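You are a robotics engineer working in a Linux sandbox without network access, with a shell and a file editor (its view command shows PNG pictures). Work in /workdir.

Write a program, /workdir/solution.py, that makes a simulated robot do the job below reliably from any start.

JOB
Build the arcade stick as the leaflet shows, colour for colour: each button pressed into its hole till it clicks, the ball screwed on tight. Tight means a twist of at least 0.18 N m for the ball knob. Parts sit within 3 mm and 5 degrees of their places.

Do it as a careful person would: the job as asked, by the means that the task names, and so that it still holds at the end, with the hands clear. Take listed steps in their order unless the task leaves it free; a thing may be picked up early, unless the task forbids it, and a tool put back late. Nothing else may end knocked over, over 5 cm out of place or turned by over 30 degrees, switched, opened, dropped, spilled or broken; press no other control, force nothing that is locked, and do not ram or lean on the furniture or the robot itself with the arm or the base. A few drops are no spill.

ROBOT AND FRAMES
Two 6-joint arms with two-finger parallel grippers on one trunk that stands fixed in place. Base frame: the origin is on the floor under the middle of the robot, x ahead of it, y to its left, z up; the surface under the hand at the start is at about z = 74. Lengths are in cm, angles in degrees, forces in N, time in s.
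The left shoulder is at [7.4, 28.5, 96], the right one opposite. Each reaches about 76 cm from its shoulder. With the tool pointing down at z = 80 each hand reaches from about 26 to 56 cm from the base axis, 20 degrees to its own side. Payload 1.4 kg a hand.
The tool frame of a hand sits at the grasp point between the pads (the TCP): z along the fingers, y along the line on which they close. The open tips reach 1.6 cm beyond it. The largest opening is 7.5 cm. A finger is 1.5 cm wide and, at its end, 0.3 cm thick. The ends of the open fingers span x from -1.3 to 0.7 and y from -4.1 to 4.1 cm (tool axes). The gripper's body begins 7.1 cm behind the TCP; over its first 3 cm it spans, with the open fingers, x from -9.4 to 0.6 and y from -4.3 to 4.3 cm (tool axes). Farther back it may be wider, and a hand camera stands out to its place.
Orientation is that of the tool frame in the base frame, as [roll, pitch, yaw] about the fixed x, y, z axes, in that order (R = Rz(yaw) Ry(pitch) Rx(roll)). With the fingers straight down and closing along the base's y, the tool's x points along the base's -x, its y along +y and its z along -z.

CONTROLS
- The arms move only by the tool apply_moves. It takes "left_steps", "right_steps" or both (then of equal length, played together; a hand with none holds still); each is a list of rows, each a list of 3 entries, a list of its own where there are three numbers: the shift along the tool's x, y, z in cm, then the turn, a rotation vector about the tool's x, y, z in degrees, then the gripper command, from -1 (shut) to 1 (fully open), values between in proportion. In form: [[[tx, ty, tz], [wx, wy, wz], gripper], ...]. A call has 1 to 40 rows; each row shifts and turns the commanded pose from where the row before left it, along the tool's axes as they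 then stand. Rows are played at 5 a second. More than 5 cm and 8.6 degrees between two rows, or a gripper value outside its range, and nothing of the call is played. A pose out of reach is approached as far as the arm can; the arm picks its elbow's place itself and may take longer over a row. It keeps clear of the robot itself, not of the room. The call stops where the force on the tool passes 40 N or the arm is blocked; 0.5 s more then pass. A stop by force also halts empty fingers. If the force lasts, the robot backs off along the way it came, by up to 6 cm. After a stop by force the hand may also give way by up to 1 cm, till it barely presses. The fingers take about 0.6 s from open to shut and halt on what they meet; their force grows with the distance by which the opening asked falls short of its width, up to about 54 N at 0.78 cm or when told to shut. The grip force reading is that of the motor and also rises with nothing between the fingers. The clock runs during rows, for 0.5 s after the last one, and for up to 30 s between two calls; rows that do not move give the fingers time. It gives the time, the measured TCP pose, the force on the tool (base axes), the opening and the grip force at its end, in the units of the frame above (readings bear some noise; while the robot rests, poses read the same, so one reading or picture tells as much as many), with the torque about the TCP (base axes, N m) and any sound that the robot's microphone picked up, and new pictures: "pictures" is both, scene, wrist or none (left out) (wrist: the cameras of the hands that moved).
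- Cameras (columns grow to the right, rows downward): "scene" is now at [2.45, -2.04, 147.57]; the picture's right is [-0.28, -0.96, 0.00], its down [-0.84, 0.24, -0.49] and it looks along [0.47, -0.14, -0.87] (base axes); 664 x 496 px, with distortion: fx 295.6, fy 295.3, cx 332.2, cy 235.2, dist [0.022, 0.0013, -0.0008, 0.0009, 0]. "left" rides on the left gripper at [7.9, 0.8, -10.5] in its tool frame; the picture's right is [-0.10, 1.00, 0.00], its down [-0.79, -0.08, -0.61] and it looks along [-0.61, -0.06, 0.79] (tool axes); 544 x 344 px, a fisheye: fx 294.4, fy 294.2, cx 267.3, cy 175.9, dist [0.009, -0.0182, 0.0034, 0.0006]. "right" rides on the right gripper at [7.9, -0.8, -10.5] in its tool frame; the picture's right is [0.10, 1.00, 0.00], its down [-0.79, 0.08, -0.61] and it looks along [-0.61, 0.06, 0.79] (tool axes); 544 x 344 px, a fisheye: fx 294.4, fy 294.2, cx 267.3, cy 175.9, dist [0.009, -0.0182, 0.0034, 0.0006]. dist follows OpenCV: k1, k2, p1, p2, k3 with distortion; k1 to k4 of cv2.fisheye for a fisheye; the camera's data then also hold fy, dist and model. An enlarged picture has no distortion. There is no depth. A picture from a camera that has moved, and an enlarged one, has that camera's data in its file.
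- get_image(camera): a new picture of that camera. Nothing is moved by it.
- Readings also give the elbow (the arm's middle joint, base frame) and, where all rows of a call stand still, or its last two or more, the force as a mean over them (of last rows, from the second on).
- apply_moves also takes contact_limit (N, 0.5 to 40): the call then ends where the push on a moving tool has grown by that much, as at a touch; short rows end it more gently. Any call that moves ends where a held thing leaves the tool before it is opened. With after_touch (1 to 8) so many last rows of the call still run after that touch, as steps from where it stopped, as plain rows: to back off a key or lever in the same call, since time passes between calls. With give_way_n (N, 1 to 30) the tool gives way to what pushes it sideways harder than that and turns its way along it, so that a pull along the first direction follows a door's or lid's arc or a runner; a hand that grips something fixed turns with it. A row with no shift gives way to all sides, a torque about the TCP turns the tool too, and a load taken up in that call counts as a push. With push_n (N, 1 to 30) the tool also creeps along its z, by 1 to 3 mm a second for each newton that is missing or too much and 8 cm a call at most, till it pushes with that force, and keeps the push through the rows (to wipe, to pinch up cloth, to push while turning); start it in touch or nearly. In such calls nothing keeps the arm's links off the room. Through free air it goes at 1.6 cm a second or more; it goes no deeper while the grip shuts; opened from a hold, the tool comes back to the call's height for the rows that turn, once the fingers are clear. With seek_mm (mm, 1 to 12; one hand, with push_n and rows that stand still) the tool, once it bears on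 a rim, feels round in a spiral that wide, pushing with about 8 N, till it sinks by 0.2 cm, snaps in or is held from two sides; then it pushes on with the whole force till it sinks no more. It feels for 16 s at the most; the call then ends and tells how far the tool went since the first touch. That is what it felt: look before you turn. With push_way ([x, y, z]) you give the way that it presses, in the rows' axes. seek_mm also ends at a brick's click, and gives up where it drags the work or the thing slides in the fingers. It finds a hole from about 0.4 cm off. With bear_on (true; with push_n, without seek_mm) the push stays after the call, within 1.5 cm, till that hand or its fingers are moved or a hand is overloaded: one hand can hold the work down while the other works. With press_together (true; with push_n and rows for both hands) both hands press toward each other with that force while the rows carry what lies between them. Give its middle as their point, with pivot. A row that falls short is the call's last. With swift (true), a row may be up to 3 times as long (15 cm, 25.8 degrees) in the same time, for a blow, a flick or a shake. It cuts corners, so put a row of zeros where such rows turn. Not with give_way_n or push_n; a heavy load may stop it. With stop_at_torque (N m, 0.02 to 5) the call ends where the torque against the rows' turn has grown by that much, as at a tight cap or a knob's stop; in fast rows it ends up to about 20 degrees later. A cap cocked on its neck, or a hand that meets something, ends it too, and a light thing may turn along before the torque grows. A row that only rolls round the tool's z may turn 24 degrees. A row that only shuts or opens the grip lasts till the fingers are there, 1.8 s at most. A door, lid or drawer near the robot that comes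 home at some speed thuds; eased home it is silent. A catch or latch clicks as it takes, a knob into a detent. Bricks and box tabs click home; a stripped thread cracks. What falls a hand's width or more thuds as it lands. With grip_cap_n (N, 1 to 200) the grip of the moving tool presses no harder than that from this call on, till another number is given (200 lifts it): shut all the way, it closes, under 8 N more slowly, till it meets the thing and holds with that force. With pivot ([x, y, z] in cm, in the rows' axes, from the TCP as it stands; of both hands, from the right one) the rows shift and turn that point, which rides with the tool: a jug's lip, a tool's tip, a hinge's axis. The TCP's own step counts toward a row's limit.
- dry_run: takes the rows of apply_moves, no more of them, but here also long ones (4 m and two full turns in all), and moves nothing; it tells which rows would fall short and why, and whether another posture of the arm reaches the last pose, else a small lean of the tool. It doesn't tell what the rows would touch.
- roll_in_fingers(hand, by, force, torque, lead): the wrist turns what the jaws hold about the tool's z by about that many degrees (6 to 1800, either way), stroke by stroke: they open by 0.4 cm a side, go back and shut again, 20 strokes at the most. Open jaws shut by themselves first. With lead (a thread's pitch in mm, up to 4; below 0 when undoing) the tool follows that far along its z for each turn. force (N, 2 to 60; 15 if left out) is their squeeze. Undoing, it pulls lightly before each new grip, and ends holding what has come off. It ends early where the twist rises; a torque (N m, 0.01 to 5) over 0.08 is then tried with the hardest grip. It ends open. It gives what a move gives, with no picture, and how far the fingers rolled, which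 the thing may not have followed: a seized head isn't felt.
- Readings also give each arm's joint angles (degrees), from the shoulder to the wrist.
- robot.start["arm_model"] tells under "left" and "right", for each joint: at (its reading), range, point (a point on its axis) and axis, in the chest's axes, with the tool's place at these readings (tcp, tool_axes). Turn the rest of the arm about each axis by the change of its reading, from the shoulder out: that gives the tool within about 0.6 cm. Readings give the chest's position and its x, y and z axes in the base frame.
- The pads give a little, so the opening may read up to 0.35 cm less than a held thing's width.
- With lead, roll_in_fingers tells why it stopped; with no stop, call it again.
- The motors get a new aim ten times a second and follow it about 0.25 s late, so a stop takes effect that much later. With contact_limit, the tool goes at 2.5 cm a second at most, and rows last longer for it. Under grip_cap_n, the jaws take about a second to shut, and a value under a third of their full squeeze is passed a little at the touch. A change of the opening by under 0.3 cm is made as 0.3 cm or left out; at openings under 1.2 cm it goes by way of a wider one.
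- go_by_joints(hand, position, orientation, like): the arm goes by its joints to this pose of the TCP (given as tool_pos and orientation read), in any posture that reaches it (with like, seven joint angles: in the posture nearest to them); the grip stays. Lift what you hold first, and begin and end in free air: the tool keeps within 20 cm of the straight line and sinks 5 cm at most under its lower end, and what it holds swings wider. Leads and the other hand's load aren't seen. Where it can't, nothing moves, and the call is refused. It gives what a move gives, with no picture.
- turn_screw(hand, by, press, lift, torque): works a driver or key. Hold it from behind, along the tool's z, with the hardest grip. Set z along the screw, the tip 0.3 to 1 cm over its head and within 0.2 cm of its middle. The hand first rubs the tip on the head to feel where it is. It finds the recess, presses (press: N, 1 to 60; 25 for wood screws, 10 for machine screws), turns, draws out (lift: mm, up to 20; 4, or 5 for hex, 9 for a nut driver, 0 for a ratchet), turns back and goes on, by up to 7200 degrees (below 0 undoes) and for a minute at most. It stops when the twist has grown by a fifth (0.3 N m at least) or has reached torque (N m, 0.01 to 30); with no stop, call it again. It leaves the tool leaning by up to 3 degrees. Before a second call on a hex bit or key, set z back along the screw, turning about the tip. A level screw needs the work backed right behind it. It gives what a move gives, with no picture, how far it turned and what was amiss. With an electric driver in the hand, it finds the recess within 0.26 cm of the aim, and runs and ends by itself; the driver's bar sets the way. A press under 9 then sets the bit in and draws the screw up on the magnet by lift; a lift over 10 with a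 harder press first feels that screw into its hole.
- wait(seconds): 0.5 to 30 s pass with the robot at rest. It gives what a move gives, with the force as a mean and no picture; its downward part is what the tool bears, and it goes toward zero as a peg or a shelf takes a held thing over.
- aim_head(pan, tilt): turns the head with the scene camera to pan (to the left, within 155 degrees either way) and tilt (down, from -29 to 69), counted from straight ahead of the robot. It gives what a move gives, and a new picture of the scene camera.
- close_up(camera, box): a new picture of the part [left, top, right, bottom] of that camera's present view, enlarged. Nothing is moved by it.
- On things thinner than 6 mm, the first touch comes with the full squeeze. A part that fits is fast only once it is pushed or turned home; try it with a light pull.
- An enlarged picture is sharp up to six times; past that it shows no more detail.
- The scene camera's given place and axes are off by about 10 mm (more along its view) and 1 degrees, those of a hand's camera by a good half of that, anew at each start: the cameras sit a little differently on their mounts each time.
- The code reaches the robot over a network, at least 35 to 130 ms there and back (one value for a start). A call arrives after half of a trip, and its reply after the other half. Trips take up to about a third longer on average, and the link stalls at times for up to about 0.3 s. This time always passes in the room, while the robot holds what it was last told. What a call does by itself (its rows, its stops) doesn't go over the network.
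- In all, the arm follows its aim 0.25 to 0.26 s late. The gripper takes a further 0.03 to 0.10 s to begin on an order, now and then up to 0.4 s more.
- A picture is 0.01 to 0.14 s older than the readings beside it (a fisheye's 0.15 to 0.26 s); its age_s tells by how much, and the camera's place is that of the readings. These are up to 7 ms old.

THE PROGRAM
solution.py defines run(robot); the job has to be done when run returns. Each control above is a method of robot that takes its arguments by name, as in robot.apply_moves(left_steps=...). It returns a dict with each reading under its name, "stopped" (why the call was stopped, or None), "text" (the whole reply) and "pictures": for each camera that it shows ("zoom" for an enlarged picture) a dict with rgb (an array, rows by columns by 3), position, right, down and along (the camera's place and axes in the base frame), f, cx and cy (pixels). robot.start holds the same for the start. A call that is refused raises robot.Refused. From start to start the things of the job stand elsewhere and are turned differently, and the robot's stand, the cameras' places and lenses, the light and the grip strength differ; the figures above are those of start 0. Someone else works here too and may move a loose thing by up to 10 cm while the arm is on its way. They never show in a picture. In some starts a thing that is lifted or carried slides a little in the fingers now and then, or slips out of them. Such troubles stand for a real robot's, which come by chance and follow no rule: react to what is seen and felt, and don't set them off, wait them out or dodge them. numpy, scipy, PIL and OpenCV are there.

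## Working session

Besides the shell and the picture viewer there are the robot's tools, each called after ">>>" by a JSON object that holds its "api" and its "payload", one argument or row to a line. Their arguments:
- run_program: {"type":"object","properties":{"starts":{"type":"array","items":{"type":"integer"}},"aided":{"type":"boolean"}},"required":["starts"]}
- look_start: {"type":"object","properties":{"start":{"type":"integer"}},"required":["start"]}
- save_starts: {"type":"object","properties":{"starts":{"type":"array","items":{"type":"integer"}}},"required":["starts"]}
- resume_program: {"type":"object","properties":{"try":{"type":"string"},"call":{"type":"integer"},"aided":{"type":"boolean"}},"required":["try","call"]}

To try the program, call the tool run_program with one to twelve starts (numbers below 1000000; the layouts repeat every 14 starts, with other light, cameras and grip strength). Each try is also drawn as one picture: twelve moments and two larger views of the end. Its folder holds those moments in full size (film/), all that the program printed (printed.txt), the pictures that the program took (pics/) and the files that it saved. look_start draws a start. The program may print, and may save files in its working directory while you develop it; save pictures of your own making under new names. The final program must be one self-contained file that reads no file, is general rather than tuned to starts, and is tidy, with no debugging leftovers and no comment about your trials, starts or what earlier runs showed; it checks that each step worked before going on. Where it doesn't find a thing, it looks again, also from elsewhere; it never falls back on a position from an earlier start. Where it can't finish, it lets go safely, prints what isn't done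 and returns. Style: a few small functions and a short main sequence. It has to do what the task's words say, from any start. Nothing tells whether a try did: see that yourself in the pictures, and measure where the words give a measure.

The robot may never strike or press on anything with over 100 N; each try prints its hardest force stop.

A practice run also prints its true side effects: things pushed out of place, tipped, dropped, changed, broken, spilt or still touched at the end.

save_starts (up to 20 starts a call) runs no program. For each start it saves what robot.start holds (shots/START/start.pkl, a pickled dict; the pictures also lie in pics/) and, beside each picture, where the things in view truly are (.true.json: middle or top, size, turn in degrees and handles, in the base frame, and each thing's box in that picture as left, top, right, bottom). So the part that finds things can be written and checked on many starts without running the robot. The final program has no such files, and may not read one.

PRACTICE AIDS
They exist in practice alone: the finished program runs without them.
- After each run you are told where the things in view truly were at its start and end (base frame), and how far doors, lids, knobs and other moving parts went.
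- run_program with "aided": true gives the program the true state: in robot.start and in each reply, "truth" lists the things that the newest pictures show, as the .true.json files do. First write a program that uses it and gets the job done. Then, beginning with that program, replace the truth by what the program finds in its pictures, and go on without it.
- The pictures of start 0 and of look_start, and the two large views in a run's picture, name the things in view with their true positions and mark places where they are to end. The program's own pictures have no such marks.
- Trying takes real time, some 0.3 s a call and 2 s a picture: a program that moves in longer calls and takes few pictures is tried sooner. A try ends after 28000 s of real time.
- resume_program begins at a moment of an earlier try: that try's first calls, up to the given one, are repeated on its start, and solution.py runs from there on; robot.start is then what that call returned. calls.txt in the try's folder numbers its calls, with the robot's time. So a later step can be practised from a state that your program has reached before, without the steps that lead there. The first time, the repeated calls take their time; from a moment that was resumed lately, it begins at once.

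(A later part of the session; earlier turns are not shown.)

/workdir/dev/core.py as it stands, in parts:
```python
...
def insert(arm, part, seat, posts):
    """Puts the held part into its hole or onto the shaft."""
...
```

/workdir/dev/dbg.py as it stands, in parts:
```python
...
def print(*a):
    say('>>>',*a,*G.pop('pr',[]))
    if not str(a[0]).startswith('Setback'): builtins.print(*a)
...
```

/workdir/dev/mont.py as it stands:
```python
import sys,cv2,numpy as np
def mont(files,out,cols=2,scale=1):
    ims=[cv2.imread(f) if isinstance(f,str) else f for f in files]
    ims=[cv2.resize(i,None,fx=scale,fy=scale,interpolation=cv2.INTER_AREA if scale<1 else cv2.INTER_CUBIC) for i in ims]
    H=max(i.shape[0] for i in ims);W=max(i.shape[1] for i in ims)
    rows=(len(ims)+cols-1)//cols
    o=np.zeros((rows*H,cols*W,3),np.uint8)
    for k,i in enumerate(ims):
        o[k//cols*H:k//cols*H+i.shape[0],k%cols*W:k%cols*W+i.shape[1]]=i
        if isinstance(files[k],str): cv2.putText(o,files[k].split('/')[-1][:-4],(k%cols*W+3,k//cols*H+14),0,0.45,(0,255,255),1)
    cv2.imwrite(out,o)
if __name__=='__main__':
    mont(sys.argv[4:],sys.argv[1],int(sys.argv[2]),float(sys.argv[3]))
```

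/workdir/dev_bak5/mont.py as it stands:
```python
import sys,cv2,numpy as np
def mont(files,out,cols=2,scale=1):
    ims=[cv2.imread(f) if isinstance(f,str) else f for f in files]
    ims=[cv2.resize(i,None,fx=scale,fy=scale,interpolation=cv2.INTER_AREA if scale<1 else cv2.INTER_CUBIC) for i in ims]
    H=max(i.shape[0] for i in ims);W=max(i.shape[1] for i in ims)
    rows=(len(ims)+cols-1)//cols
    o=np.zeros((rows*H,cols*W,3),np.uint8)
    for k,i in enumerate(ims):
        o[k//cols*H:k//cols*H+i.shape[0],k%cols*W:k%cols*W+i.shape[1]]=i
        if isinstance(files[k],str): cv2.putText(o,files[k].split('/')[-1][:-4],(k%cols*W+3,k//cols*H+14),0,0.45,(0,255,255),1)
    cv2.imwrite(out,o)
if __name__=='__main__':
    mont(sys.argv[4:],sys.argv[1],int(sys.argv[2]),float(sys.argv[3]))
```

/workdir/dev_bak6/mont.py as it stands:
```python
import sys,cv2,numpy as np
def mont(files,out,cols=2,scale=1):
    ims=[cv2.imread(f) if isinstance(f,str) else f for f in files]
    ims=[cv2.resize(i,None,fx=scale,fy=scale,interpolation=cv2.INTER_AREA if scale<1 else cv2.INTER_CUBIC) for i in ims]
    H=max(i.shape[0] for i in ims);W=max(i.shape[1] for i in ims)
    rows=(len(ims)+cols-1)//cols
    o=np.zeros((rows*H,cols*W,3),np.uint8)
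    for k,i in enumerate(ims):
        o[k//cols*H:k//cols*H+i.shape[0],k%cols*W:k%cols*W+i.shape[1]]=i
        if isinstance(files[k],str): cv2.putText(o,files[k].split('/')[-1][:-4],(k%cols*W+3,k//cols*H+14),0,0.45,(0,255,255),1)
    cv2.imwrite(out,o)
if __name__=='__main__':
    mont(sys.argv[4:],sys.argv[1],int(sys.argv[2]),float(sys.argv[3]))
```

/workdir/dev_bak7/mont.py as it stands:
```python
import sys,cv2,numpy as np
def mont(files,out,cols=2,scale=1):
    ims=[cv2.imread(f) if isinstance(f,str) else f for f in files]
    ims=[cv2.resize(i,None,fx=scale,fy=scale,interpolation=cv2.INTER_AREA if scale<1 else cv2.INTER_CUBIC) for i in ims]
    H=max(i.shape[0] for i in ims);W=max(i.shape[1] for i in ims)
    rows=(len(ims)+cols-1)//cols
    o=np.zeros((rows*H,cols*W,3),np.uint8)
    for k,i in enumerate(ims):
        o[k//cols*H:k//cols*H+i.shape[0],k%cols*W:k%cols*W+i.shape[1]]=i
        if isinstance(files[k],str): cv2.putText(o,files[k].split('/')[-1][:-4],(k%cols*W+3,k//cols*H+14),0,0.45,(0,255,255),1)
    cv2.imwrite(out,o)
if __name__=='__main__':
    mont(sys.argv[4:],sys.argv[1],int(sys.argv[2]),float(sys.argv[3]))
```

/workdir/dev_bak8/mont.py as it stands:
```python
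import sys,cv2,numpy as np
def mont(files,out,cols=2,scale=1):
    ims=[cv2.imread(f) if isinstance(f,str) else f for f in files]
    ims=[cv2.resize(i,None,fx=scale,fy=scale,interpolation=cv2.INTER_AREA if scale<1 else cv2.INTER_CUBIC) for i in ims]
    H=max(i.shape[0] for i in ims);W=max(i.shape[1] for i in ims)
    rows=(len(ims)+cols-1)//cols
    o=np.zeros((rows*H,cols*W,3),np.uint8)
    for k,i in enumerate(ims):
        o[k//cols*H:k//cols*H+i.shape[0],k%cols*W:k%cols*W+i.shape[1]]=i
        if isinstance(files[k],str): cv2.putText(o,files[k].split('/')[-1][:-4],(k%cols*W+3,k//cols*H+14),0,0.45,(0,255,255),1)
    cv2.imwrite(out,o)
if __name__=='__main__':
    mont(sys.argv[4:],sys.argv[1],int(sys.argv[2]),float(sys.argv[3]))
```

>>> {"api": "run_program", "payload": {
  "starts": [135,136,137,138,139,140,141,142,143,144,145,147]
}}

```text
start 135: the program ran to its end; ended at 1714 s after 967 calls; force stops 1, the hardest at 40 N; side effects: none; picture: runs/048_start135/film.png
truly, at the start (base frame, cm): arcade stick case middle [68.2, 9.6, 79.2], turned -90.0 degrees; shaft sleeve middle [46.4, 8.6, 75.3], turned -119.0 degrees; dust washer middle [61.4, 33.6, 75.8], turned -90.0 degrees; arcade button middle [41.5, -10.4, 75.4], turned -82.0 degrees; arcade button middle [37.8, 26.2, 75.4], turned -25.0 degrees; arcade button middle [45.5, 3.9, 75.4], turned 93.0 degrees; arcade button middle [44.0, 13.5, 75.4], turned 172.0 degrees; arcade button middle [62.9, -17.3, 76.3], turned -154.0 degrees; arcade button middle [54.2, 12.7, 76.3], turned -90.0 degrees; arcade button middle [37.5, 10.6, 75.4], turned 129.0 degrees; arcade button middle [47.4, -6.6, 75.4], turned -49.0 degrees; ball knob middle [65.6, -10.2, 76.6], turned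 26.0 degrees
truly, at the end (base frame, cm): arcade stick case middle [68.4, 9.5, 79.2], turned -90.0 degrees; shaft sleeve middle [68.4, 17.3, 81.2], turned -80.0 degrees; dust washer middle [68.4, 17.3, 80.0], turned -123.0 degrees; arcade button middle [70.0, 10.3, 79.3], turned -45.0 degrees; arcade button middle [66.5, 0.0, 79.3], turned -55.0 degrees; arcade button middle [71.2, 3.0, 79.3], turned 33.0 degrees; arcade button middle [67.3, 3.6, 79.3], turned 172.0 degrees; arcade button middle [66.1, 10.9, 79.3], turned -123.0 degrees; arcade button middle [67.3, 7.3, 79.3], turned -90.0 degrees; arcade button middle [70.4, -0.6, 79.3], turned 109.0 degrees; arcade button middle [71.2, 6.7, 79.3], turned -28.0 degrees; ball knob middle [68.4, 17.3, 84.1], turned 12.0 degrees
The arcade stick is built.

start 136: the program ran to its end; ended at 1444 s after 834 calls; force stops 0; side effects: none; picture: runs/048_start136/film.png
truly, at the start (base frame, cm): arcade stick case middle [58.0, -7.0, 79.2], turned -90.0 degrees; shaft sleeve middle [36.6, 11.1, 75.3], turned 70.0 degrees; dust washer middle [51.2, 17.0, 75.8], turned -90.0 degrees; arcade button middle [33.8, -27.2, 75.4], turned -156.0 degrees; arcade button middle [44.5, 19.0, 76.3], turned 140.0 degrees; arcade button middle [44.0, -10.1, 76.3], turned -90.0 degrees; arcade button middle [37.1, -0.5, 75.4], turned -21.0 degrees; arcade button middle [43.6, -25.6, 76.3], turned 93.0 degrees; arcade button middle [30.8, -4.8, 75.4], turned -10.0 degrees; arcade button middle [27.5, 1.1, 75.4], turned -161.0 degrees; arcade button middle [56.1, -32.0, 76.3], turned -8.0 degrees; ball knob middle [41.9, -36.5, 75.7], turned -118.0 degrees; arcade stick work board middle [57.2, -7.0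, 74.8], turned -90.0 degrees
truly, at the end (base frame, cm): arcade stick case middle [58.1, -7.1, 79.2], turned -90.0 degrees; shaft sleeve middle [58.1, 0.8, 81.2], turned 48.0 degrees; dust washer middle [58.1, 0.8, 80.0], turned -120.0 degrees; arcade button middle [57.0, -9.3, 79.3], turned 174.0 degrees; arcade button middle [56.2, -16.6, 79.3], turned 102.0 degrees; arcade button middle [60.9, -13.6, 79.3], turned -82.0 degrees; arcade button middle [60.1, -17.2, 79.3], turned -29.0 degrees; arcade button middle [55.8, -5.6, 79.3], turned 115.0 degrees; arcade button middle [59.7, -6.3, 79.3], turned -32.0 degrees; arcade button middle [57.0, -12.9, 79.3], turned -176.0 degrees; arcade button middle [60.9, -9.9, 79.3], turned 38.0 degrees; ball knob middle [58.2, 0.7, 84.1], turned -84.0 degrees; teal t-shirt middle [60.2, 37.0, 75.1], its own corners (two of the hem, then the upper outer ends) [[44.5, 32.4, 74.9], [44.5, 41.6, 75.0], [54.7, 47.0, 75.0], [54.7, 26.9, 75.0]], the middle of its top edge [41.9, 37.0, 74.2], 28% lying open
The arcade stick is built.

start 137: the program ran to its end; ended at 1567 s after 929 calls; force stops 0; side effects: none; picture: runs/048_start137/film.png
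truly, at the start (base frame, cm): arcade stick case middle [58.0, -2.0, 79.2], turned -90.0 degrees; shaft sleeve middle [40.0, 3.2, 75.3], turned 107.0 degrees; dust washer middle [51.2, 22.0, 75.8], turned -90.0 degrees; arcade button middle [37.1, -14.6, 75.4], turned 130.0 degrees; arcade button middle [41.7, 22.6, 76.3], turned -2.0 degrees; arcade button middle [34.1, 15.9, 75.4], turned -65.0 degrees; arcade button middle [44.0, 7.5, 76.3], turned -90.0 degrees; arcade button middle [39.0, -29.6, 75.6], turned 20.0 degrees; arcade button middle [33.9, 6.0, 75.4], turned -158.0 degrees; arcade button middle [32.9, -4.1, 75.4], turned 171.0 degrees; arcade button middle [34.7, -32.4, 75.4], turned 40.0 degrees; ball knob middle [56.4, -28.7, 76.6], turned 39.0 degrees; arcade stick work board middle [57.2, -2.0, 74.8], turned -90.0 degrees
truly, at the end (base frame, cm): arcade stick case middle [58.1, -2.0, 79.2], turned -90.0 degrees; shaft sleeve middle [58.1, 5.8, 81.2], turned 69.0 degrees; dust washer middle [58.0, 5.8, 80.0], turned -111.0 degrees; arcade button middle [57.0, -4.3, 79.3], turned 160.0 degrees; arcade button middle [60.9, -4.9, 79.3], turned -9.0 degrees; arcade button middle [60.9, -8.5, 79.3], turned -88.0 degrees; arcade button middle [60.1, -12.2, 79.3], turned -106.0 degrees; arcade button middle [55.8, -0.6, 79.3], turned -79.0 degrees; arcade button middle [59.7, -1.2, 79.3], turned -180.0 degrees; arcade button middle [57.0, -7.9, 79.3], turned 171.0 degrees; arcade button middle [56.2, -11.6, 79.3], turned 77.0 degrees; ball knob middle [58.1, 5.8, 84.1], turned 44.0 degrees; teal t-shirt middle [60.2, 42.0, 75.1], its own corners (two of the hem, then the upper outer ends) [[44.5, 37.4, 74.9], [44.5, 46.6, 75.0], [54.7, 52.0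, 75.0], [54.7, 31.9, 75.0]], the middle of its top edge [41.9, 42.0, 74.2], 28% lying open
Setback: the green button is not where it was.
The arcade stick is built.

start 138: the program ran to its end; ended at 1376 s after 841 calls; force stops 0; side effects: none; picture: runs/048_start138/film.png
truly, at the start (base frame, cm): arcade stick case middle [58.0, -2.0, 79.2], turned -90.0 degrees; shaft sleeve middle [36.7, 5.0, 75.3], turned -142.0 degrees; dust washer middle [51.2, 22.0, 75.8], turned -90.0 degrees; arcade button middle [50.4, -22.5, 76.3], turned 5.0 degrees; arcade button middle [44.0, 20.1, 76.3], turned -90.0 degrees; arcade button middle [36.3, -3.8, 75.4], turned -63.0 degrees; arcade button middle [37.1, 10.0, 75.4], turned -143.0 degrees; arcade button middle [51.7, -31.9, 75.6], turned -175.0 degrees; arcade button middle [44.0, 1.2, 76.3], turned -90.0 degrees; arcade button middle [31.4, 8.6, 75.4], turned 86.0 degrees; arcade button middle [41.6, -25.3, 76.3], turned 157.0 degrees; ball knob middle [39.9, -30.9, 75.7], turned -91.0 degrees; arcade stick work board middle [57.2, -2.0, 74.8], turned -90.0 degrees
truly, at the end (base frame, cm): arcade stick case middle [58.1, -2.0, 79.2], turned -90.0 degrees; shaft sleeve middle [58.1, 5.7, 81.2], turned -126.0 degrees; dust washer middle [58.1, 5.7, 80.0], turned -123.0 degrees; arcade button middle [57.0, -4.3, 79.3], turned 13.0 degrees; arcade button middle [56.2, -11.6, 79.3], turned -120.0 degrees; arcade button middle [60.9, -8.5, 79.3], turned -78.0 degrees; arcade button middle [57.0, -7.9, 79.3], turned -158.0 degrees; arcade button middle [55.8, -0.6, 79.3], turned -16.0 degrees; arcade button middle [59.7, -1.2, 79.3], turned -105.0 degrees; arcade button middle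 [60.1, -12.2, 79.3], turned 57.0 degrees; arcade button middle [60.9, -4.9, 79.3], turned -174.0 degrees; ball knob middle [58.1, 5.8, 84.1], turned -121.0 degrees; teal t-shirt middle [60.2, 42.0, 75.1], its own corners (two of the hem, then the upper outer ends) [[44.5, 37.4, 74.9], [44.5, 46.6, 75.0], [54.7, 52.0, 75.0], [54.7, 31.9, 75.0]], the middle of its top edge [41.9, 42.0, 74.2], 28% lying open
The arcade stick is built.

start 139: the program ran to its end; ended at 1544 s after 921 calls; force stops 0; side effects: none; picture: runs/048_start139/film.png
truly, at the start (base frame, cm): arcade stick case middle [63.0, -7.0, 79.2], turned -90.0 degrees; shaft sleeve middle [35.8, -2.1, 75.3], turned -94.0 degrees; dust washer middle [56.2, 17.0, 75.8], turned -90.0 degrees; arcade button middle [58.5, -37.5, 75.6], turned 9.0 degrees; arcade button middle [35.4, 9.5, 75.4], turned -89.0 degrees; arcade button middle [37.4, -13.0, 75.4], turned -137.0 degrees; arcade button middle [34.5, 18.9, 75.4], turned 65.0 degrees; arcade button middle [40.1, -26.8, 75.4], turned 15.0 degrees; arcade button middle [36.7, 3.2, 75.4], turned -164.0 degrees; arcade button middle [46.9, 12.4, 76.3], turned -170.0 degrees; arcade button middle [51.2, -31.5, 76.3], turned -74.0 degrees; ball knob middle [58.2, -28.5, 76.6], turned -114.0 degrees; arcade stick work board middle [62.2, -7.0, 74.8], turned -90.0 degrees
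truly, at the end (base frame, cm): arcade stick case middle [63.2, -7.1, 79.2], turned -90.0 degrees; shaft sleeve middle [63.2, 0.7, 81.2], turned -76.0 degrees; dust washer middle [63.3, 0.7, 80.0], turned -111.0 degrees; arcade button middle [62.1, -9.3, 79.3], turned 174.0 degrees; arcade button middle [66.0, -9.9, 79.3], turned -101.0 degrees; arcade button middle [66.0, -13.6, 79.3], turned -130.0 degrees; arcade button middle [65.1, -17.2, 79.3], turned 12.0 degrees; arcade button middle [60.9, -5.7, 79.3], turned 37.0 degrees; arcade button middle [64.8, -6.3, 79.3], turned -134.0 degrees; arcade button middle [62.1, -13.0, 79.3], turned 175.0 degrees; arcade button middle [61.2, -16.6, 79.3], turned -60.0 degrees; ball knob middle [63.2, 0.7, 84.1], turned -129.0 degrees
Setback: the white button is not where it was.
The arcade stick is built.

start 140: the program ran to its end; ended at 1396 s after 841 calls; force stops 0; side effects: none; picture: runs/048_start140/film.png
truly, at the start (base frame, cm): arcade stick case middle [58.0, -12.0, 79.2], turned -90.0 degrees; shaft sleeve middle [39.8, 0.3, 75.3], turned -46.0 degrees; dust washer middle [51.2, 12.0, 75.8], turned -90.0 degrees; arcade button middle [52.1, -38.9, 76.3], turned -165.0 degrees; arcade button middle [32.5, -2.1, 75.4], turned -154.0 degrees; arcade button middle [35.3, -16.0, 75.4], turned 177.0 degrees; arcade button middle [32.7, -8.4, 75.4], turned -164.0 degrees; arcade button middle [43.4, -42.2, 75.4], turned -12.0 degrees; arcade button middle [32.9, 16.4, 75.4], turned -71.0 degrees; arcade button middle [31.0, 6.2, 75.4], turned 93.0 degrees; arcade button middle [34.7, -37.7, 75.4], turned 161.0 degrees; ball knob middle [35.6, -27.7, 75.7], turned -142.0 degrees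; arcade stick work board middle [57.2, -12.0, 74.8], turned -90.0 degrees
truly, at the end (base frame, cm): arcade stick case middle [58.2, -11.9, 79.2], turned -90.0 degrees; shaft sleeve middle [58.2, -4.1, 81.2], turned -32.0 degrees; dust washer middle [58.3, -4.1, 80.0], turned -104.0 degrees; arcade button middle [59.8, -11.1, 79.3], turned -136.0 degrees; arcade button middle [61.0, -14.8, 79.3], turned 141.0 degrees; arcade button middle [60.9, -18.4, 79.3], turned -175.0 degrees; arcade button middle [57.0, -17.8, 79.3], turned -157.0 degrees; arcade button middle [55.9, -10.5, 79.3], turned 62.0 degrees; arcade button middle [57.1, -14.2, 79.3], turned -146.0 degrees; arcade button middle [60.1, -22.1, 79.3], turned 63.0 degrees; arcade button middle [56.2, -21.5, 79.3], turned -154.0 degrees; ball knob middle [58.2, -4.1, 84.1], turned -159.0 degrees; teal t-shirt middle [60.2, 32.0, 75.1], its own corners (two of the hem, then the upper outer ends) [[44.5, 27.4, 74.9], [44.5, 36.6, 75.0], [54.7, 42.0, 75.0], [54.7, 21.9, 75.0]], the middle of its top edge [41.9, 32.0, 74.2], 28% lying open
The arcade stick is built.

start 141: the program ran to its end; ended at 1497 s after 846 calls; force stops 0; side effects: none; picture: runs/048_start141/film.png
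truly, at the start (base frame, cm): arcade stick case middle [58.0, -7.0, 79.2], turned -90.0 degrees; shaft sleeve middle [26.9, 2.3, 75.3], turned -164.0 degrees; dust washer middle [51.2, 17.0, 75.8], turned -90.0 degrees; arcade button middle [35.7, -29.3, 75.4], turned 176.0 degrees; arcade button middle [44.0, 15.1, 76.3], turned -90.0 degrees; arcade button middle [33.6, -11.8, 75.4], turned 115.0 degrees; arcade button middle [34.6, -3.9, 75.4], turned -37.0 degrees; arcade button middle [42.5, -26.7, 76.3], turned -148.0 degrees; arcade button middle [29.2, 15.2, 75.4], turned 95.0 degrees; arcade button middle [35.2, 4.2, 75.4], turned 62.0 degrees; arcade button middle [36.4, -21.6, 75.4], turned 81.0 degrees; ball knob middle [41.0, -39.5, 75.7], turned 51.0 degrees; arcade stick work board middle [57.2, -7.0, 74.8], turned -90.0 degrees
truly, at the end (base frame, cm): arcade stick case middle [58.2, -7.0, 79.2], turned -90.0 degrees; shaft sleeve middle [58.2, 0.8, 81.2], turned -119.0 degrees; dust washer middle [58.2, 0.7, 80.0], turned -120.0 degrees; arcade button middle [57.1, -9.3, 79.3], turned -139.0 degrees; arcade button middle [61.0, -9.9, 79.3], turned -98.0 degrees; arcade button middle [55.9, -5.6, 79.3], turned 131.0 degrees; arcade button middle [57.0, -12.9, 79.3], turned -45.0 degrees; arcade button middle [60.9, -13.5, 79.3], turned -126.0 degrees; arcade button middle [59.8, -6.2, 79.3], turned 57.0 degrees; arcade button middle [60.1, -17.2, 79.3], turned 33.0 degrees; arcade button middle [56.2, -16.6, 79.3], turned 96.0 degrees; ball knob middle [58.2, 0.8, 84.1], turned 51.0 degrees; teal t-shirt middle [60.2, 37.0, 75.1], its own corners (two of the hem, then the upper outer ends) [[44.5, 32.4, 74.9], [44.5, 41.6, 75.0], [54.7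, 47.0, 75.0], [54.7, 26.9, 75.0]], the middle of its top edge [41.9, 37.0, 74.2], 28% lying open
Setback: the white button is not where it was.
The arcade stick is built.

start 142: the program ran to its end; ended at 1539 s after 894 calls; force stops 0; side effects: none; picture: runs/048_start142/film.png
truly, at the start (base frame, cm): arcade stick case middle [63.6, -0.6, 79.2], turned -89.0 degrees; shaft sleeve middle [43.1, 4.1, 75.3], turned -152.0 degrees; dust washer middle [56.6, 23.3, 75.8], turned -89.0 degrees; arcade button middle [63.6, -24.8, 76.3], turned -22.0 degrees; arcade button middle [37.3, 15.1, 75.4], turned 60.0 degrees; arcade button middle [39.4, -4.3, 75.4], turned 156.0 degrees; arcade button middle [35.9, 6.1, 75.4], turned -23.0 degrees; arcade button middle [55.5, -22.0, 76.3], turned -103.0 degrees; arcade button middle [49.6, 2.4, 76.3], turned -89.0 degrees; arcade button middle [42.9, 22.7, 75.4], turned 4.0 degrees; arcade button middle [49.6, -23.2, 76.3], turned 144.0 degrees; ball knob middle [35.9, -18.2, 75.7], turned -122.0 degrees; arcade stick work board middle [62.8, -0.6, 74.8], turned -89.0 degrees
truly, at the end (base frame, cm): arcade stick case middle [63.8, -0.7, 79.2], turned -90.0 degrees; shaft sleeve middle [63.7, 7.1, 81.2], turned -132.0 degrees; dust washer middle [63.6, 7.1, 80.0], turned -120.0 degrees; arcade button middle [62.7, -2.9, 79.3], turned 7.0 degrees; arcade button middle [66.6, -3.5, 79.3], turned 46.0 degrees; arcade button middle [66.6, -7.2, 79.3], turned 148.0 degrees; arcade button middle [65.9, -10.8, 79.3], turned -60.0 degrees; arcade button middle [61.5, 0.7, 79.3], turned -118.0 degrees; arcade button middle [65.4, 0.1, 79.3], turned -60.0 degrees; arcade button middle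 [62.7, -6.6, 79.3], turned -10.0 degrees; arcade button middle [61.9, -10.2, 79.3], turned 166.0 degrees; ball knob middle [63.7, 7.1, 84.1], turned -133.0 degrees
The arcade stick is built.

start 143: the program ran to its end; ended at 1534 s after 899 calls; force stops 0; side effects: none; picture: runs/048_start143/film.png
truly, at the start (base frame, cm): arcade stick case middle [63.0, -7.0, 79.2], turned -90.0 degrees; shaft sleeve middle [44.7, 18.7, 75.3], turned -141.0 degrees; dust washer middle [56.2, 17.0, 75.8], turned -90.0 degrees; arcade button middle [49.1, -34.2, 76.3], turned -96.0 degrees; arcade button middle [35.9, 0.1, 75.4], turned 76.0 degrees; arcade button middle [39.7, -11.6, 75.4], turned 86.0 degrees; arcade button middle [41.3, 12.6, 75.4], turned 153.0 degrees; arcade button middle [39.8, -33.9, 75.4], turned -25.0 degrees; arcade button middle [42.4, 1.1, 75.4], turned -50.0 degrees; arcade button middle [49.8, 19.8, 76.3], turned -93.0 degrees; arcade button middle [55.6, -37.2, 75.6], turned -11.0 degrees; ball knob middle [49.5, -27.0, 76.6], turned 176.0 degrees; arcade stick work board middle [62.2, -7.0, 74.8], turned -90.0 degrees; teal t-shirt middle [65.2, 37.0, 75.1], its own corners (two of the hem, then the upper outer ends) [[49.5, 32.4, 74.9], [49.5, 41.6, 75.0], [59.7, 47.0, 75.0], [59.7, 26.9, 75.0]], the middle of its top edge [46.9, 37.0, 74.2], 28% lying open
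truly, at the end (base frame, cm): arcade stick case middle [63.3, -7.0, 79.2], turned -90.0 degrees; shaft sleeve middle [63.3, 0.8, 81.2], turned -157.0 degrees; dust washer middle [63.2, 0.8, 80.0], turned -128.0 degrees; arcade button middle [62.2, -9.3, 79.3], turned -44.0 degrees; arcade button middle [66.1, -9.9, 79.3], turned 69.0 degrees; arcade button middle [66.1, -13.5, 79.3], turned 94.0 degrees; arcade button middle [65.3, -17.2, 79.3], turned 116.0 degrees; arcade button middle [61.0, -5.6, 79.3], turned 5.0 degrees; arcade button middle [64.9, -6.2, 79.3], turned -73.0 degrees; arcade button middle [62.2, -12.9, 79.3], turned -107.0 degrees; arcade button middle [61.4, -16.6, 79.3], turned 34.0 degrees; ball knob middle [63.3, 0.8, 84.1], turned 146.0 degrees
The arcade stick is built.

start 144: the program ran to its end; ended at 1553 s after 964 calls; force stops 2, the hardest at 40 N; side effects: none; picture: runs/048_start144/film.png
truly, at the start (base frame, cm): arcade stick case middle [58.0, -7.0, 79.2], turned -90.0 degrees; shaft sleeve middle [39.9, 18.6, 74.7], turned 90.0 degrees; dust washer middle [51.2, 17.0, 75.8], turned -90.0 degrees; arcade button middle [32.2, -18.6, 75.4], turned 30.0 degrees; arcade button middle [45.4, 18.0, 76.3], turned -14.0 degrees; arcade button middle [32.4, -5.4, 75.4], turned -102.0 degrees; arcade button middle [35.1, -11.7, 75.4], turned 171.0 degrees; arcade button middle [37.5, -27.8, 75.4], turned -28.0 degrees; arcade button middle [36.5, 4.0, 75.4], turned 122.0 degrees; arcade button middle [35.9, 16.1, 75.4], turned 140.0 degrees; arcade button middle [44.8, -29.7, 76.3], turned 55.0 degrees; ball knob middle [56.0, -31.0, 76.6], turned -121.0 degrees; arcade stick work board middle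 [57.2, -7.0, 74.8], turned -90.0 degrees; teal t-shirt middle [60.2, 37.0, 75.1], its own corners (two of the hem, then the upper outer ends) [[44.5, 32.4, 74.9], [44.5, 41.6, 75.0], [54.7, 47.0, 75.0], [54.7, 26.9, 75.0]], the middle of its top edge [41.9, 37.0, 74.2], 28% lying open
truly, at the end (base frame, cm): arcade stick case middle [58.1, -7.1, 79.2], turned -90.0 degrees; shaft sleeve middle [58.1, 0.7, 81.2], turned -6.0 degrees; dust washer middle [58.1, 0.7, 80.0], turned -120.0 degrees; arcade button middle [57.0, -9.3, 79.3], turned -16.0 degrees; arcade button middle [56.2, -16.6, 79.3], turned -44.0 degrees; arcade button middle [60.9, -13.6, 79.3], turned -110.0 degrees; arcade button middle [57.0, -13.0, 79.3], turned 162.0 degrees; arcade button middle [55.8, -5.7, 79.3], turned -14.0 degrees; arcade button middle [59.7, -6.3, 79.3], turned 106.0 degrees; arcade button middle [60.1, -17.2, 79.3], turned 102.0 degrees; arcade button middle [60.9, -9.9, 79.3], turned 94.0 degrees; ball knob middle [58.2, 0.7, 84.1], turned -133.0 degrees; teal t-shirt middle [60.2, 37.0, 75.1], its own corners (two of the hem, then the upper outer ends) [[44.5, 32.4, 74.9], [44.5, 41.6, 75.0], [54.7, 47.0, 75.0], [54.7, 26.9, 75.0]], the middle of its top edge [41.9, 37.0, 74.2], 28% lying open
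Setback: the left arm was stopped (stopped in row 1 (left hand): the force on the tool passed its limit at 40 N (the readings are from after the stop); the commanded pose is now the measured one).
Setback: the left arm was stopped (stopped in row 1 (left hand): the force on the tool passed its limit at 40 N (the readings are from after the stop); the commanded pose is now the measured one).
The arcade stick is built.

start 145: the program ran to its end; ended at 1358 s after 816 calls; force stops 0; side effects: none; picture: runs/048_start145/film.png
truly, at the start (base frame, cm): arcade stick case middle [58.0, -2.0, 79.2], turned -90.0 degrees; shaft sleeve middle [31.5, 23.0, 75.3], turned 140.0 degrees; dust washer middle [51.2, 22.0, 75.8], turned -90.0 degrees; arcade button middle [33.8, -23.3, 75.4], turned 29.0 degrees; arcade button middle [35.3, -3.0, 75.4], turned 152.0 degrees; arcade button middle [30.6, 3.4, 75.4], turned 178.0 degrees; arcade button middle [29.3, 13.2, 75.4], turned 37.0 degrees; arcade button middle [37.8, -13.7, 75.4], turned -83.0 degrees; arcade button middle [44.0, 1.2, 76.3], turned -90.0 degrees; arcade button middle [45.1, 20.4, 76.3], turned 71.0 degrees; arcade button middle [30.8, -9.2, 75.4], turned 117.0 degrees; ball knob middle [51.1, -27.0, 76.6], turned 116.0 degrees; arcade stick work board middle [57.2, -2.0, 74.8], turned -90.0 degrees
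truly, at the end (base frame, cm): arcade stick case middle [58.1, -2.0, 79.2], turned -90.0 degrees; shaft sleeve middle [58.1, 5.8, 81.2], turned 163.0 degrees; dust washer middle [58.0, 5.8, 80.0], turned -121.0 degrees; arcade button middle [57.0, -4.3, 79.3], turned 58.0 degrees; arcade button middle [60.9, -4.9, 79.3], turned 144.0 degrees; arcade button middle [60.9, -8.5, 79.3], turned 147.0 degrees; arcade button middle [60.1, -12.2, 79.3], turned 0.0 degrees; arcade button middle [55.8, -0.6, 79.3], turned -65.0 degrees; arcade button middle [59.7, -1.2, 79.3], turned -97.0 degrees; arcade button middle [57.0, -7.9, 79.3], turned 50.0 degrees; arcade button middle [56.2, -11.6, 79.3], turned 94.0 degrees; ball knob middle [58.1, 5.8, 84.1], turned 94.0 degrees; teal t-shirt middle [60.2, 42.0, 75.1], its own corners (two of the hem, then the upper outer ends) [[44.5, 37.4, 74.9], [44.5, 46.6, 75.0], [54.7, 52.0, 75.0], [54.7, 31.9, 75.0]], the middle of its top edge [41.9, 42.0, 74.2], 28% lying open
The arcade stick is built.

start 147: the program ran to its end; ended at 1383 s after 844 calls; force stops 0; side effects: none; picture: runs/048_start147/film.png
truly, at the start (base frame, cm): arcade stick case middle [58.0, -7.0, 79.2], turned -90.0 degrees; shaft sleeve middle [34.6, 5.7, 75.3], turned -70.0 degrees; dust washer middle [51.2, 17.0, 75.8], turned -90.0 degrees; arcade button middle [51.6, -38.6, 75.4], turned 166.0 degrees; arcade button middle [31.1, 0.1, 75.4], turned -148.0 degrees; arcade button middle [37.4, -3.9, 75.4], turned -95.0 degrees; arcade button middle [22.9, 4.6, 75.4], turned 91.0 degrees; arcade button middle [31.7, -25.3, 75.4], turned -172.0 degrees; arcade button middle [43.8, 16.3, 76.3], turned 173.0 degrees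; arcade button middle [31.9, -10.1, 75.4], turned -123.0 degrees; arcade button middle [43.3, -29.6, 76.3], turned -62.0 degrees; ball knob middle [50.4, -31.6, 76.6], turned 120.0 degrees; arcade stick work board middle [57.2, -7.0, 74.8], turned -90.0 degrees; teal t-shirt middle [60.2, 37.0, 75.1], its own corners (two of the hem, then the upper outer ends) [[44.5, 32.4, 74.9], [44.5, 41.6, 75.0], [54.7, 47.0, 75.0], [54.7, 26.9, 75.0]], the middle of its top edge [41.9, 37.0, 74.2], 28% lying open
truly, at the end (base frame, cm): arcade stick case middle [58.1, -7.1, 79.2], turned -90.0 degrees; shaft sleeve middle [58.2, 0.7, 81.2], turned -96.0 degrees; dust washer middle [58.2, 0.7, 80.0], turned -120.0 degrees; arcade button middle [59.7, -6.3, 79.3], turned -155.0 degrees; arcade button middle [60.9, -9.9, 79.3], turned -164.0 degrees; arcade button middle [60.9, -13.6, 79.3], turned -86.0 degrees; arcade button middle [57.0, -13.0, 79.3], turned -6.0 degrees; arcade button middle [55.8, -5.7, 79.3], turned -179.0 degrees; arcade button middle [57.0, -9.3, 79.3], turned 113.0 degrees; arcade button middle [60.1, -17.2, 79.3], turned -138.0 degrees; arcade button middle [56.2, -16.6, 79.3], turned -32.0 degrees; ball knob middle [58.2, 0.7, 84.1], turned 111.0 degrees; teal t-shirt middle [60.2, 37.0, 75.1], its own corners (two of the hem, then the upper outer ends) [[44.5, 32.4, 74.9], [44.5, 41.6, 75.0], [54.7, 47.0, 75.0], [54.7, 26.9, 75.0]], the middle of its top edge [41.9, 37.0, 74.2], 28% lying open
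Setback: the red button is not where it was.
The arcade stick is built.
```

```bash
cd /workdir/runs; cmp 048_start135/solution.py ../solution.py && echo same; fs=""; for s in 135 136 137 138 139 140 141 142 143 144 145 147; do f=$(ls 048_start$s/pics/*_zoom.png | sort -V | tail -1); cp $f /workdir/dev/e$s.png; fs="$fs /workdir/dev/e$s.png"; done; python3 /workdir/dev/mont.py /workdir/dev/m48.png 4 0.55 $fs; rm $fs
for s in 135 144; do echo start $s; grep -n -B3 -A6 " wait" 048_start$s/calls.txt | cut -d- -f2- | tr '\n' ';'; echo; done
cat > /workdir/dev/x.py <<'E'
import numpy as np
H=np.array([(1.6,.8),(2.8,-2.85),(2.8,-6.5),(2,-10.15),(-2.3,1.4),(-1.1,-2.25),(-1.1,-5.9),(-1.9,-9.55)])
# case, sleeve, washer, ball at the end
R={135:[(68.4,9.5),(68.4,17.3),(68.4,17.3),(68.4,17.3)],136:[(58.1,-7.1),(58.1,.8),(58.1,.8),(58.2,.7)],137:[(58.1,-2),(58.1,5.8),(58,5.8),(58.1,5.8)],
138:[(58.1,-2),(58.1,5.7),(58.1,5.7),(58.1,5.8)],139:[(63.2,-7.1),(63.2,.7),(63.3,.7),(63.2,.7)],140:[(58.2,-11.9),(58.2,-4.1),(58.3,-4.1),(58.2,-4.1)],
141:[(58.2,-7),(58.2,.8),(58.2,.7),(58.2,.8)],142:[(63.8,-.7),(63.7,7.1),(63.6,7.1),(63.7,7.1)],143:[(63.3,-7),(63.3,.8),(63.2,.8),(63.3,.8)],
144:[(58.1,-7.1),(58.1,.7),(58.1,.7),(58.2,.7)],145:[(58.1,-2),(58.1,5.8),(58,5.8),(58.1,5.8)],147:[(58.1,-7.1),(58.2,.7),(58.2,.7),(58.2,.7)]}
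print({s:round(float(np.linalg.norm(np.array(r[1:])-r[0]-(0,7.8),axis=1).max()),2) for s,r in R.items()})
E
python3 /workdir/dev/x.py
```

```text
same
start 135
95 139.1 s apply_moves;96 139.9 s apply_moves;97 141.2 s apply_moves;98:98 142.9 s wait;99 144.2 s apply_moves;100 145.3 s apply_moves;101 152.6 s apply_moves;102 153.4 s go_by_joints;103 153.5 s close_up;104 155.7 s apply_moves;
start 144
535 788.4 s apply_moves;536 789.2 s apply_moves;537 790.4 s apply_moves;538:538 792.0 s wait;539 793.0 s apply_moves;540 799.2 s apply_moves;541 800.0 s go_by_joints;542 800.1 s close_up;543 800.9 s close_up;544 801.4 s close_up;-;580 843.9 s apply_moves;581 844.7 s apply_moves;582 845.6 s apply_moves;583:583 847.2 s wait;584 848.2 s apply_moves;585 854.0 s apply_moves;586 854.8 s go_by_joints;587 854.9 s close_up;588 855.5 s close_up;589 856.0 s close_up;
{135: 0.0, 136: 0.1, 137: 0.1, 138: 0.1, 139: 0.1, 140: 0.1, 141: 0.1, 142: 0.2, 143: 0.1, 144: 0.1, 145: 0.1, 147: 0.1}
```

View /workdir/dev/m48.png

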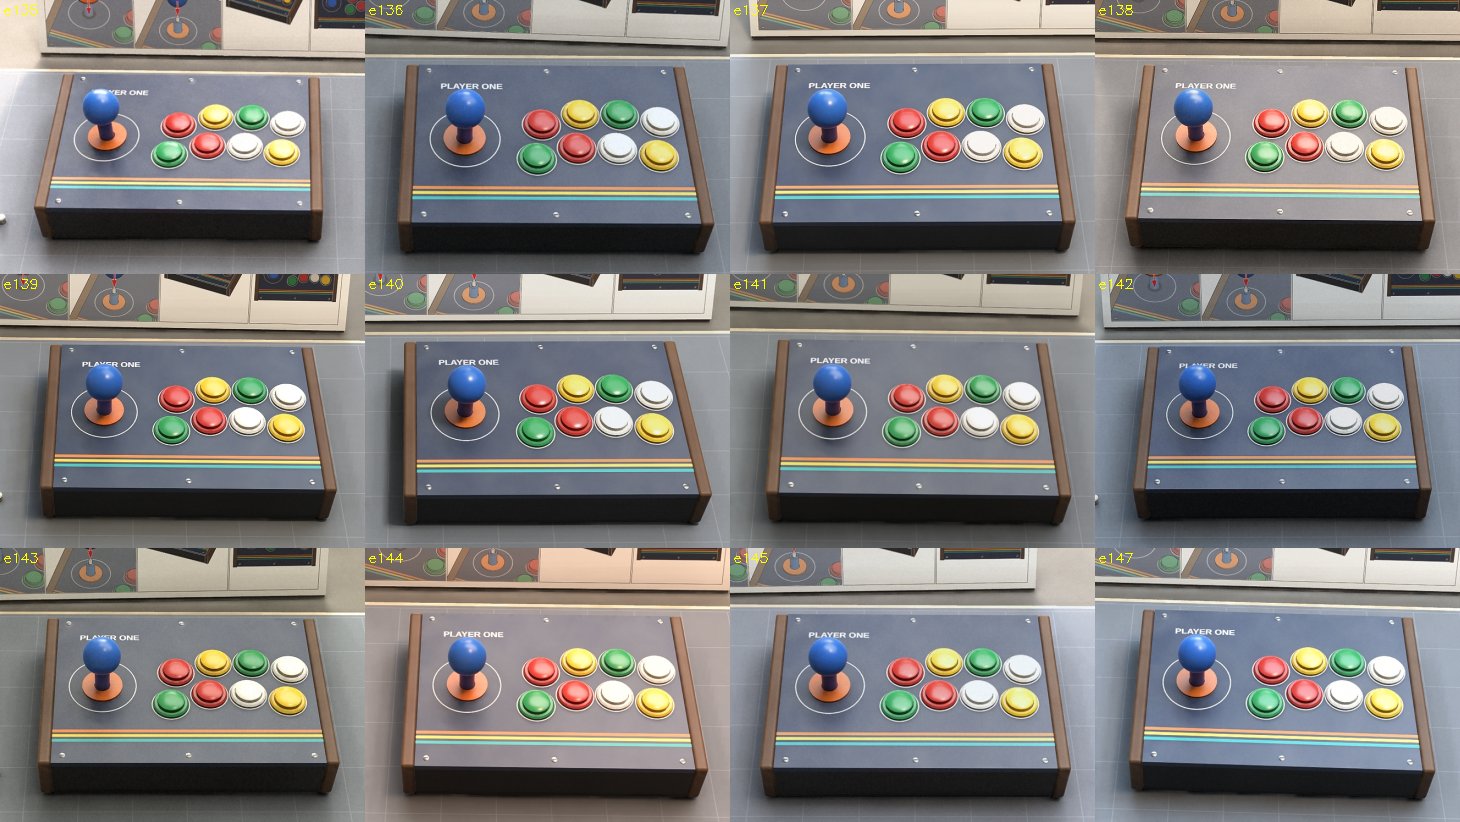

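```bash
cd /workdir/runs/048_start144; sed -n 505,545p calls.txt | awk '{printf "%s:%s ", $1, $4}'; echo; sed -n 546,612p calls.txt | awk '{printf "%s:%s ", $1, $4}'; echo; python3 - <<'E'
import glob,re,sys
sys.path.insert(0,'/workdir/dev');from mont import mont
calls=[l.split() for l in open('calls.txt')]
pc=[int(c[0]) for c in calls if c[3] in('close_up','aim_head','get_image')]
fs=sorted([f for f in glob.glob('pics/*.png') if not f.startswith('pics/000')],key=lambda f:int(re.findall(r'\d+',f)[0]))
print(len(pc),len(fs))
sel=[(c,f) for c,f in zip(pc,fs) if 505<c<625];print(sel)
mont([f for c,f in sel][:24],'/workdir/dev/m144.png',6,0.45)
E
```

```text
505:close_up 506:apply_moves 507:apply_moves 508:apply_moves 509:apply_moves 510:apply_moves 511:apply_moves 512:apply_moves 513:apply_moves 514:apply_moves 515:apply_moves 516:apply_moves 517:apply_moves 518:apply_moves 519:apply_moves 520:apply_moves 521:apply_moves 522:close_up 523:apply_moves 524:apply_moves 525:apply_moves 526:apply_moves 527:apply_moves 528:apply_moves 529:apply_moves 530:apply_moves 531:apply_moves 532:apply_moves 533:apply_moves 534:apply_moves 535:apply_moves 536:apply_moves 537:apply_moves 538:wait 539:apply_moves 540:apply_moves 541:go_by_joints 542:close_up 543:close_up 544:close_up 545:close_up 
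546:close_up 547:apply_moves 548:apply_moves 549:apply_moves 550:close_up 551:apply_moves 552:apply_moves 553:apply_moves 554:apply_moves 555:apply_moves 556:apply_moves 557:apply_moves 558:apply_moves 559:apply_moves 560:apply_moves 561:apply_moves 562:apply_moves 563:apply_moves 564:apply_moves 565:apply_moves 566:apply_moves 567:close_up 568:apply_moves 569:apply_moves 570:apply_moves 571:apply_moves 572:apply_moves 573:apply_moves 574:apply_moves 575:apply_moves 576:apply_moves 577:apply_moves 578:apply_moves 579:apply_moves 580:apply_moves 581:apply_moves 582:apply_moves 583:wait 584:apply_moves 585:apply_moves 586:go_by_joints 587:close_up 588:close_up 589:close_up 590:close_up 591:close_up 592:apply_moves 593:apply_moves 594:apply_moves 595:close_up 596:apply_moves 597:apply_moves 598:apply_moves 599:apply_moves 600:apply_moves 601:apply_moves 602:apply_moves 603:apply_moves 604:apply_moves 605:apply_moves 606:apply_moves 607:apply_moves 608:apply_moves 609:apply_moves 610:apply_moves 611:apply_moves 612:close_up 
184 184
[(522, 'pics/570_zoom.png'), (542, 'pics/591_zoom.png'), (543, 'pics/592_zoom.png'), (544, 'pics/593_zoom.png'), (545, 'pics/594_zoom.png'), (546, 'pics/595_zoom.png'), (550, 'pics/599_zoom.png'), (567, 'pics/617_zoom.png'), (587, 'pics/637_zoom.png'), (588, 'pics/638_zoom.png'), (589, 'pics/639_zoom.png'), (590, 'pics/640_zoom.png'), (591, 'pics/641_zoom.png'), (595, 'pics/646_zoom.png'), (612, 'pics/663_zoom.png')]
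```

View /workdir/dev/m144.png

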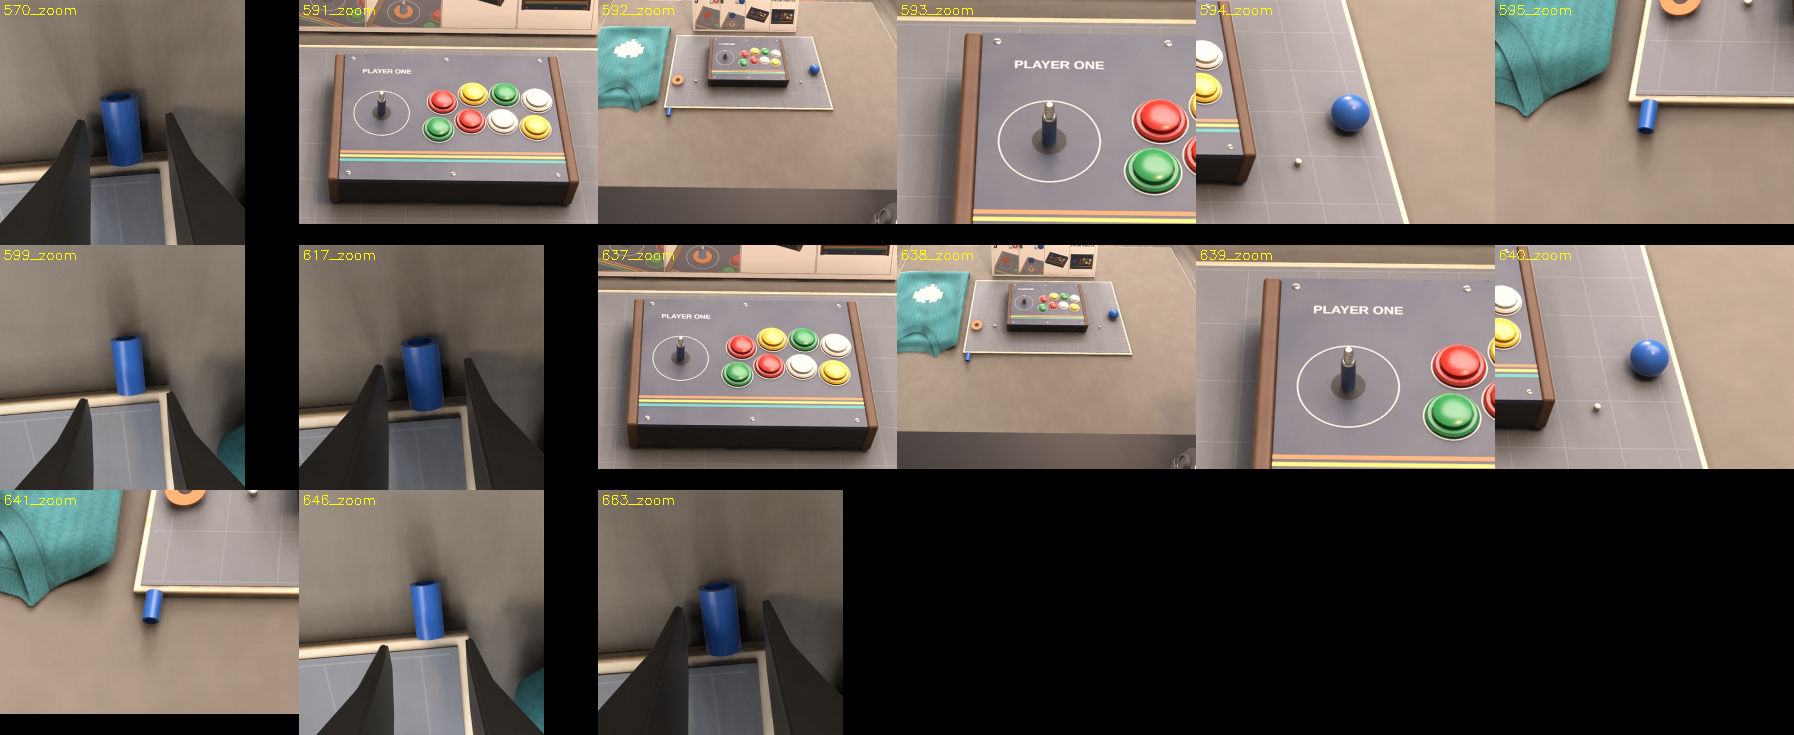

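```bash
cd /workdir/runs; grep -h "settle" 043_*/dbg.txt 044_*/dbg.txt | awk '{print $2}' | sort -n | uniq -c; grep -A3 "settle 14" 043_*/dbg.txt 044_*/dbg.txt | grep "settle 14\|picked" | cut -c1-210
```

```text
      2 8
      3 9
      2 10
      2 11
      1 12
      2 14
043_start102/dbg.txt:      settle 14 [ 0.03  0.02 -0.18]
043_start102/dbg.txt-    picked tool [-17.89  25.35  -4.03] dq [ 0.01  2.74  0.5  -5.5   0.26  0.09] F [-3.9, 1.8, 10.3] w 1.33 26.2
044_start116/dbg.txt:      settle 14 [-0.02  0.01 -0.19]
044_start116/dbg.txt-    picked tool [-17.83  25.98  -3.98] dq [ 0.24  3.48  1.94 -5.38  0.53  0.28] F [2.9, -0.9, 13.6] w 1.31 24.5
```

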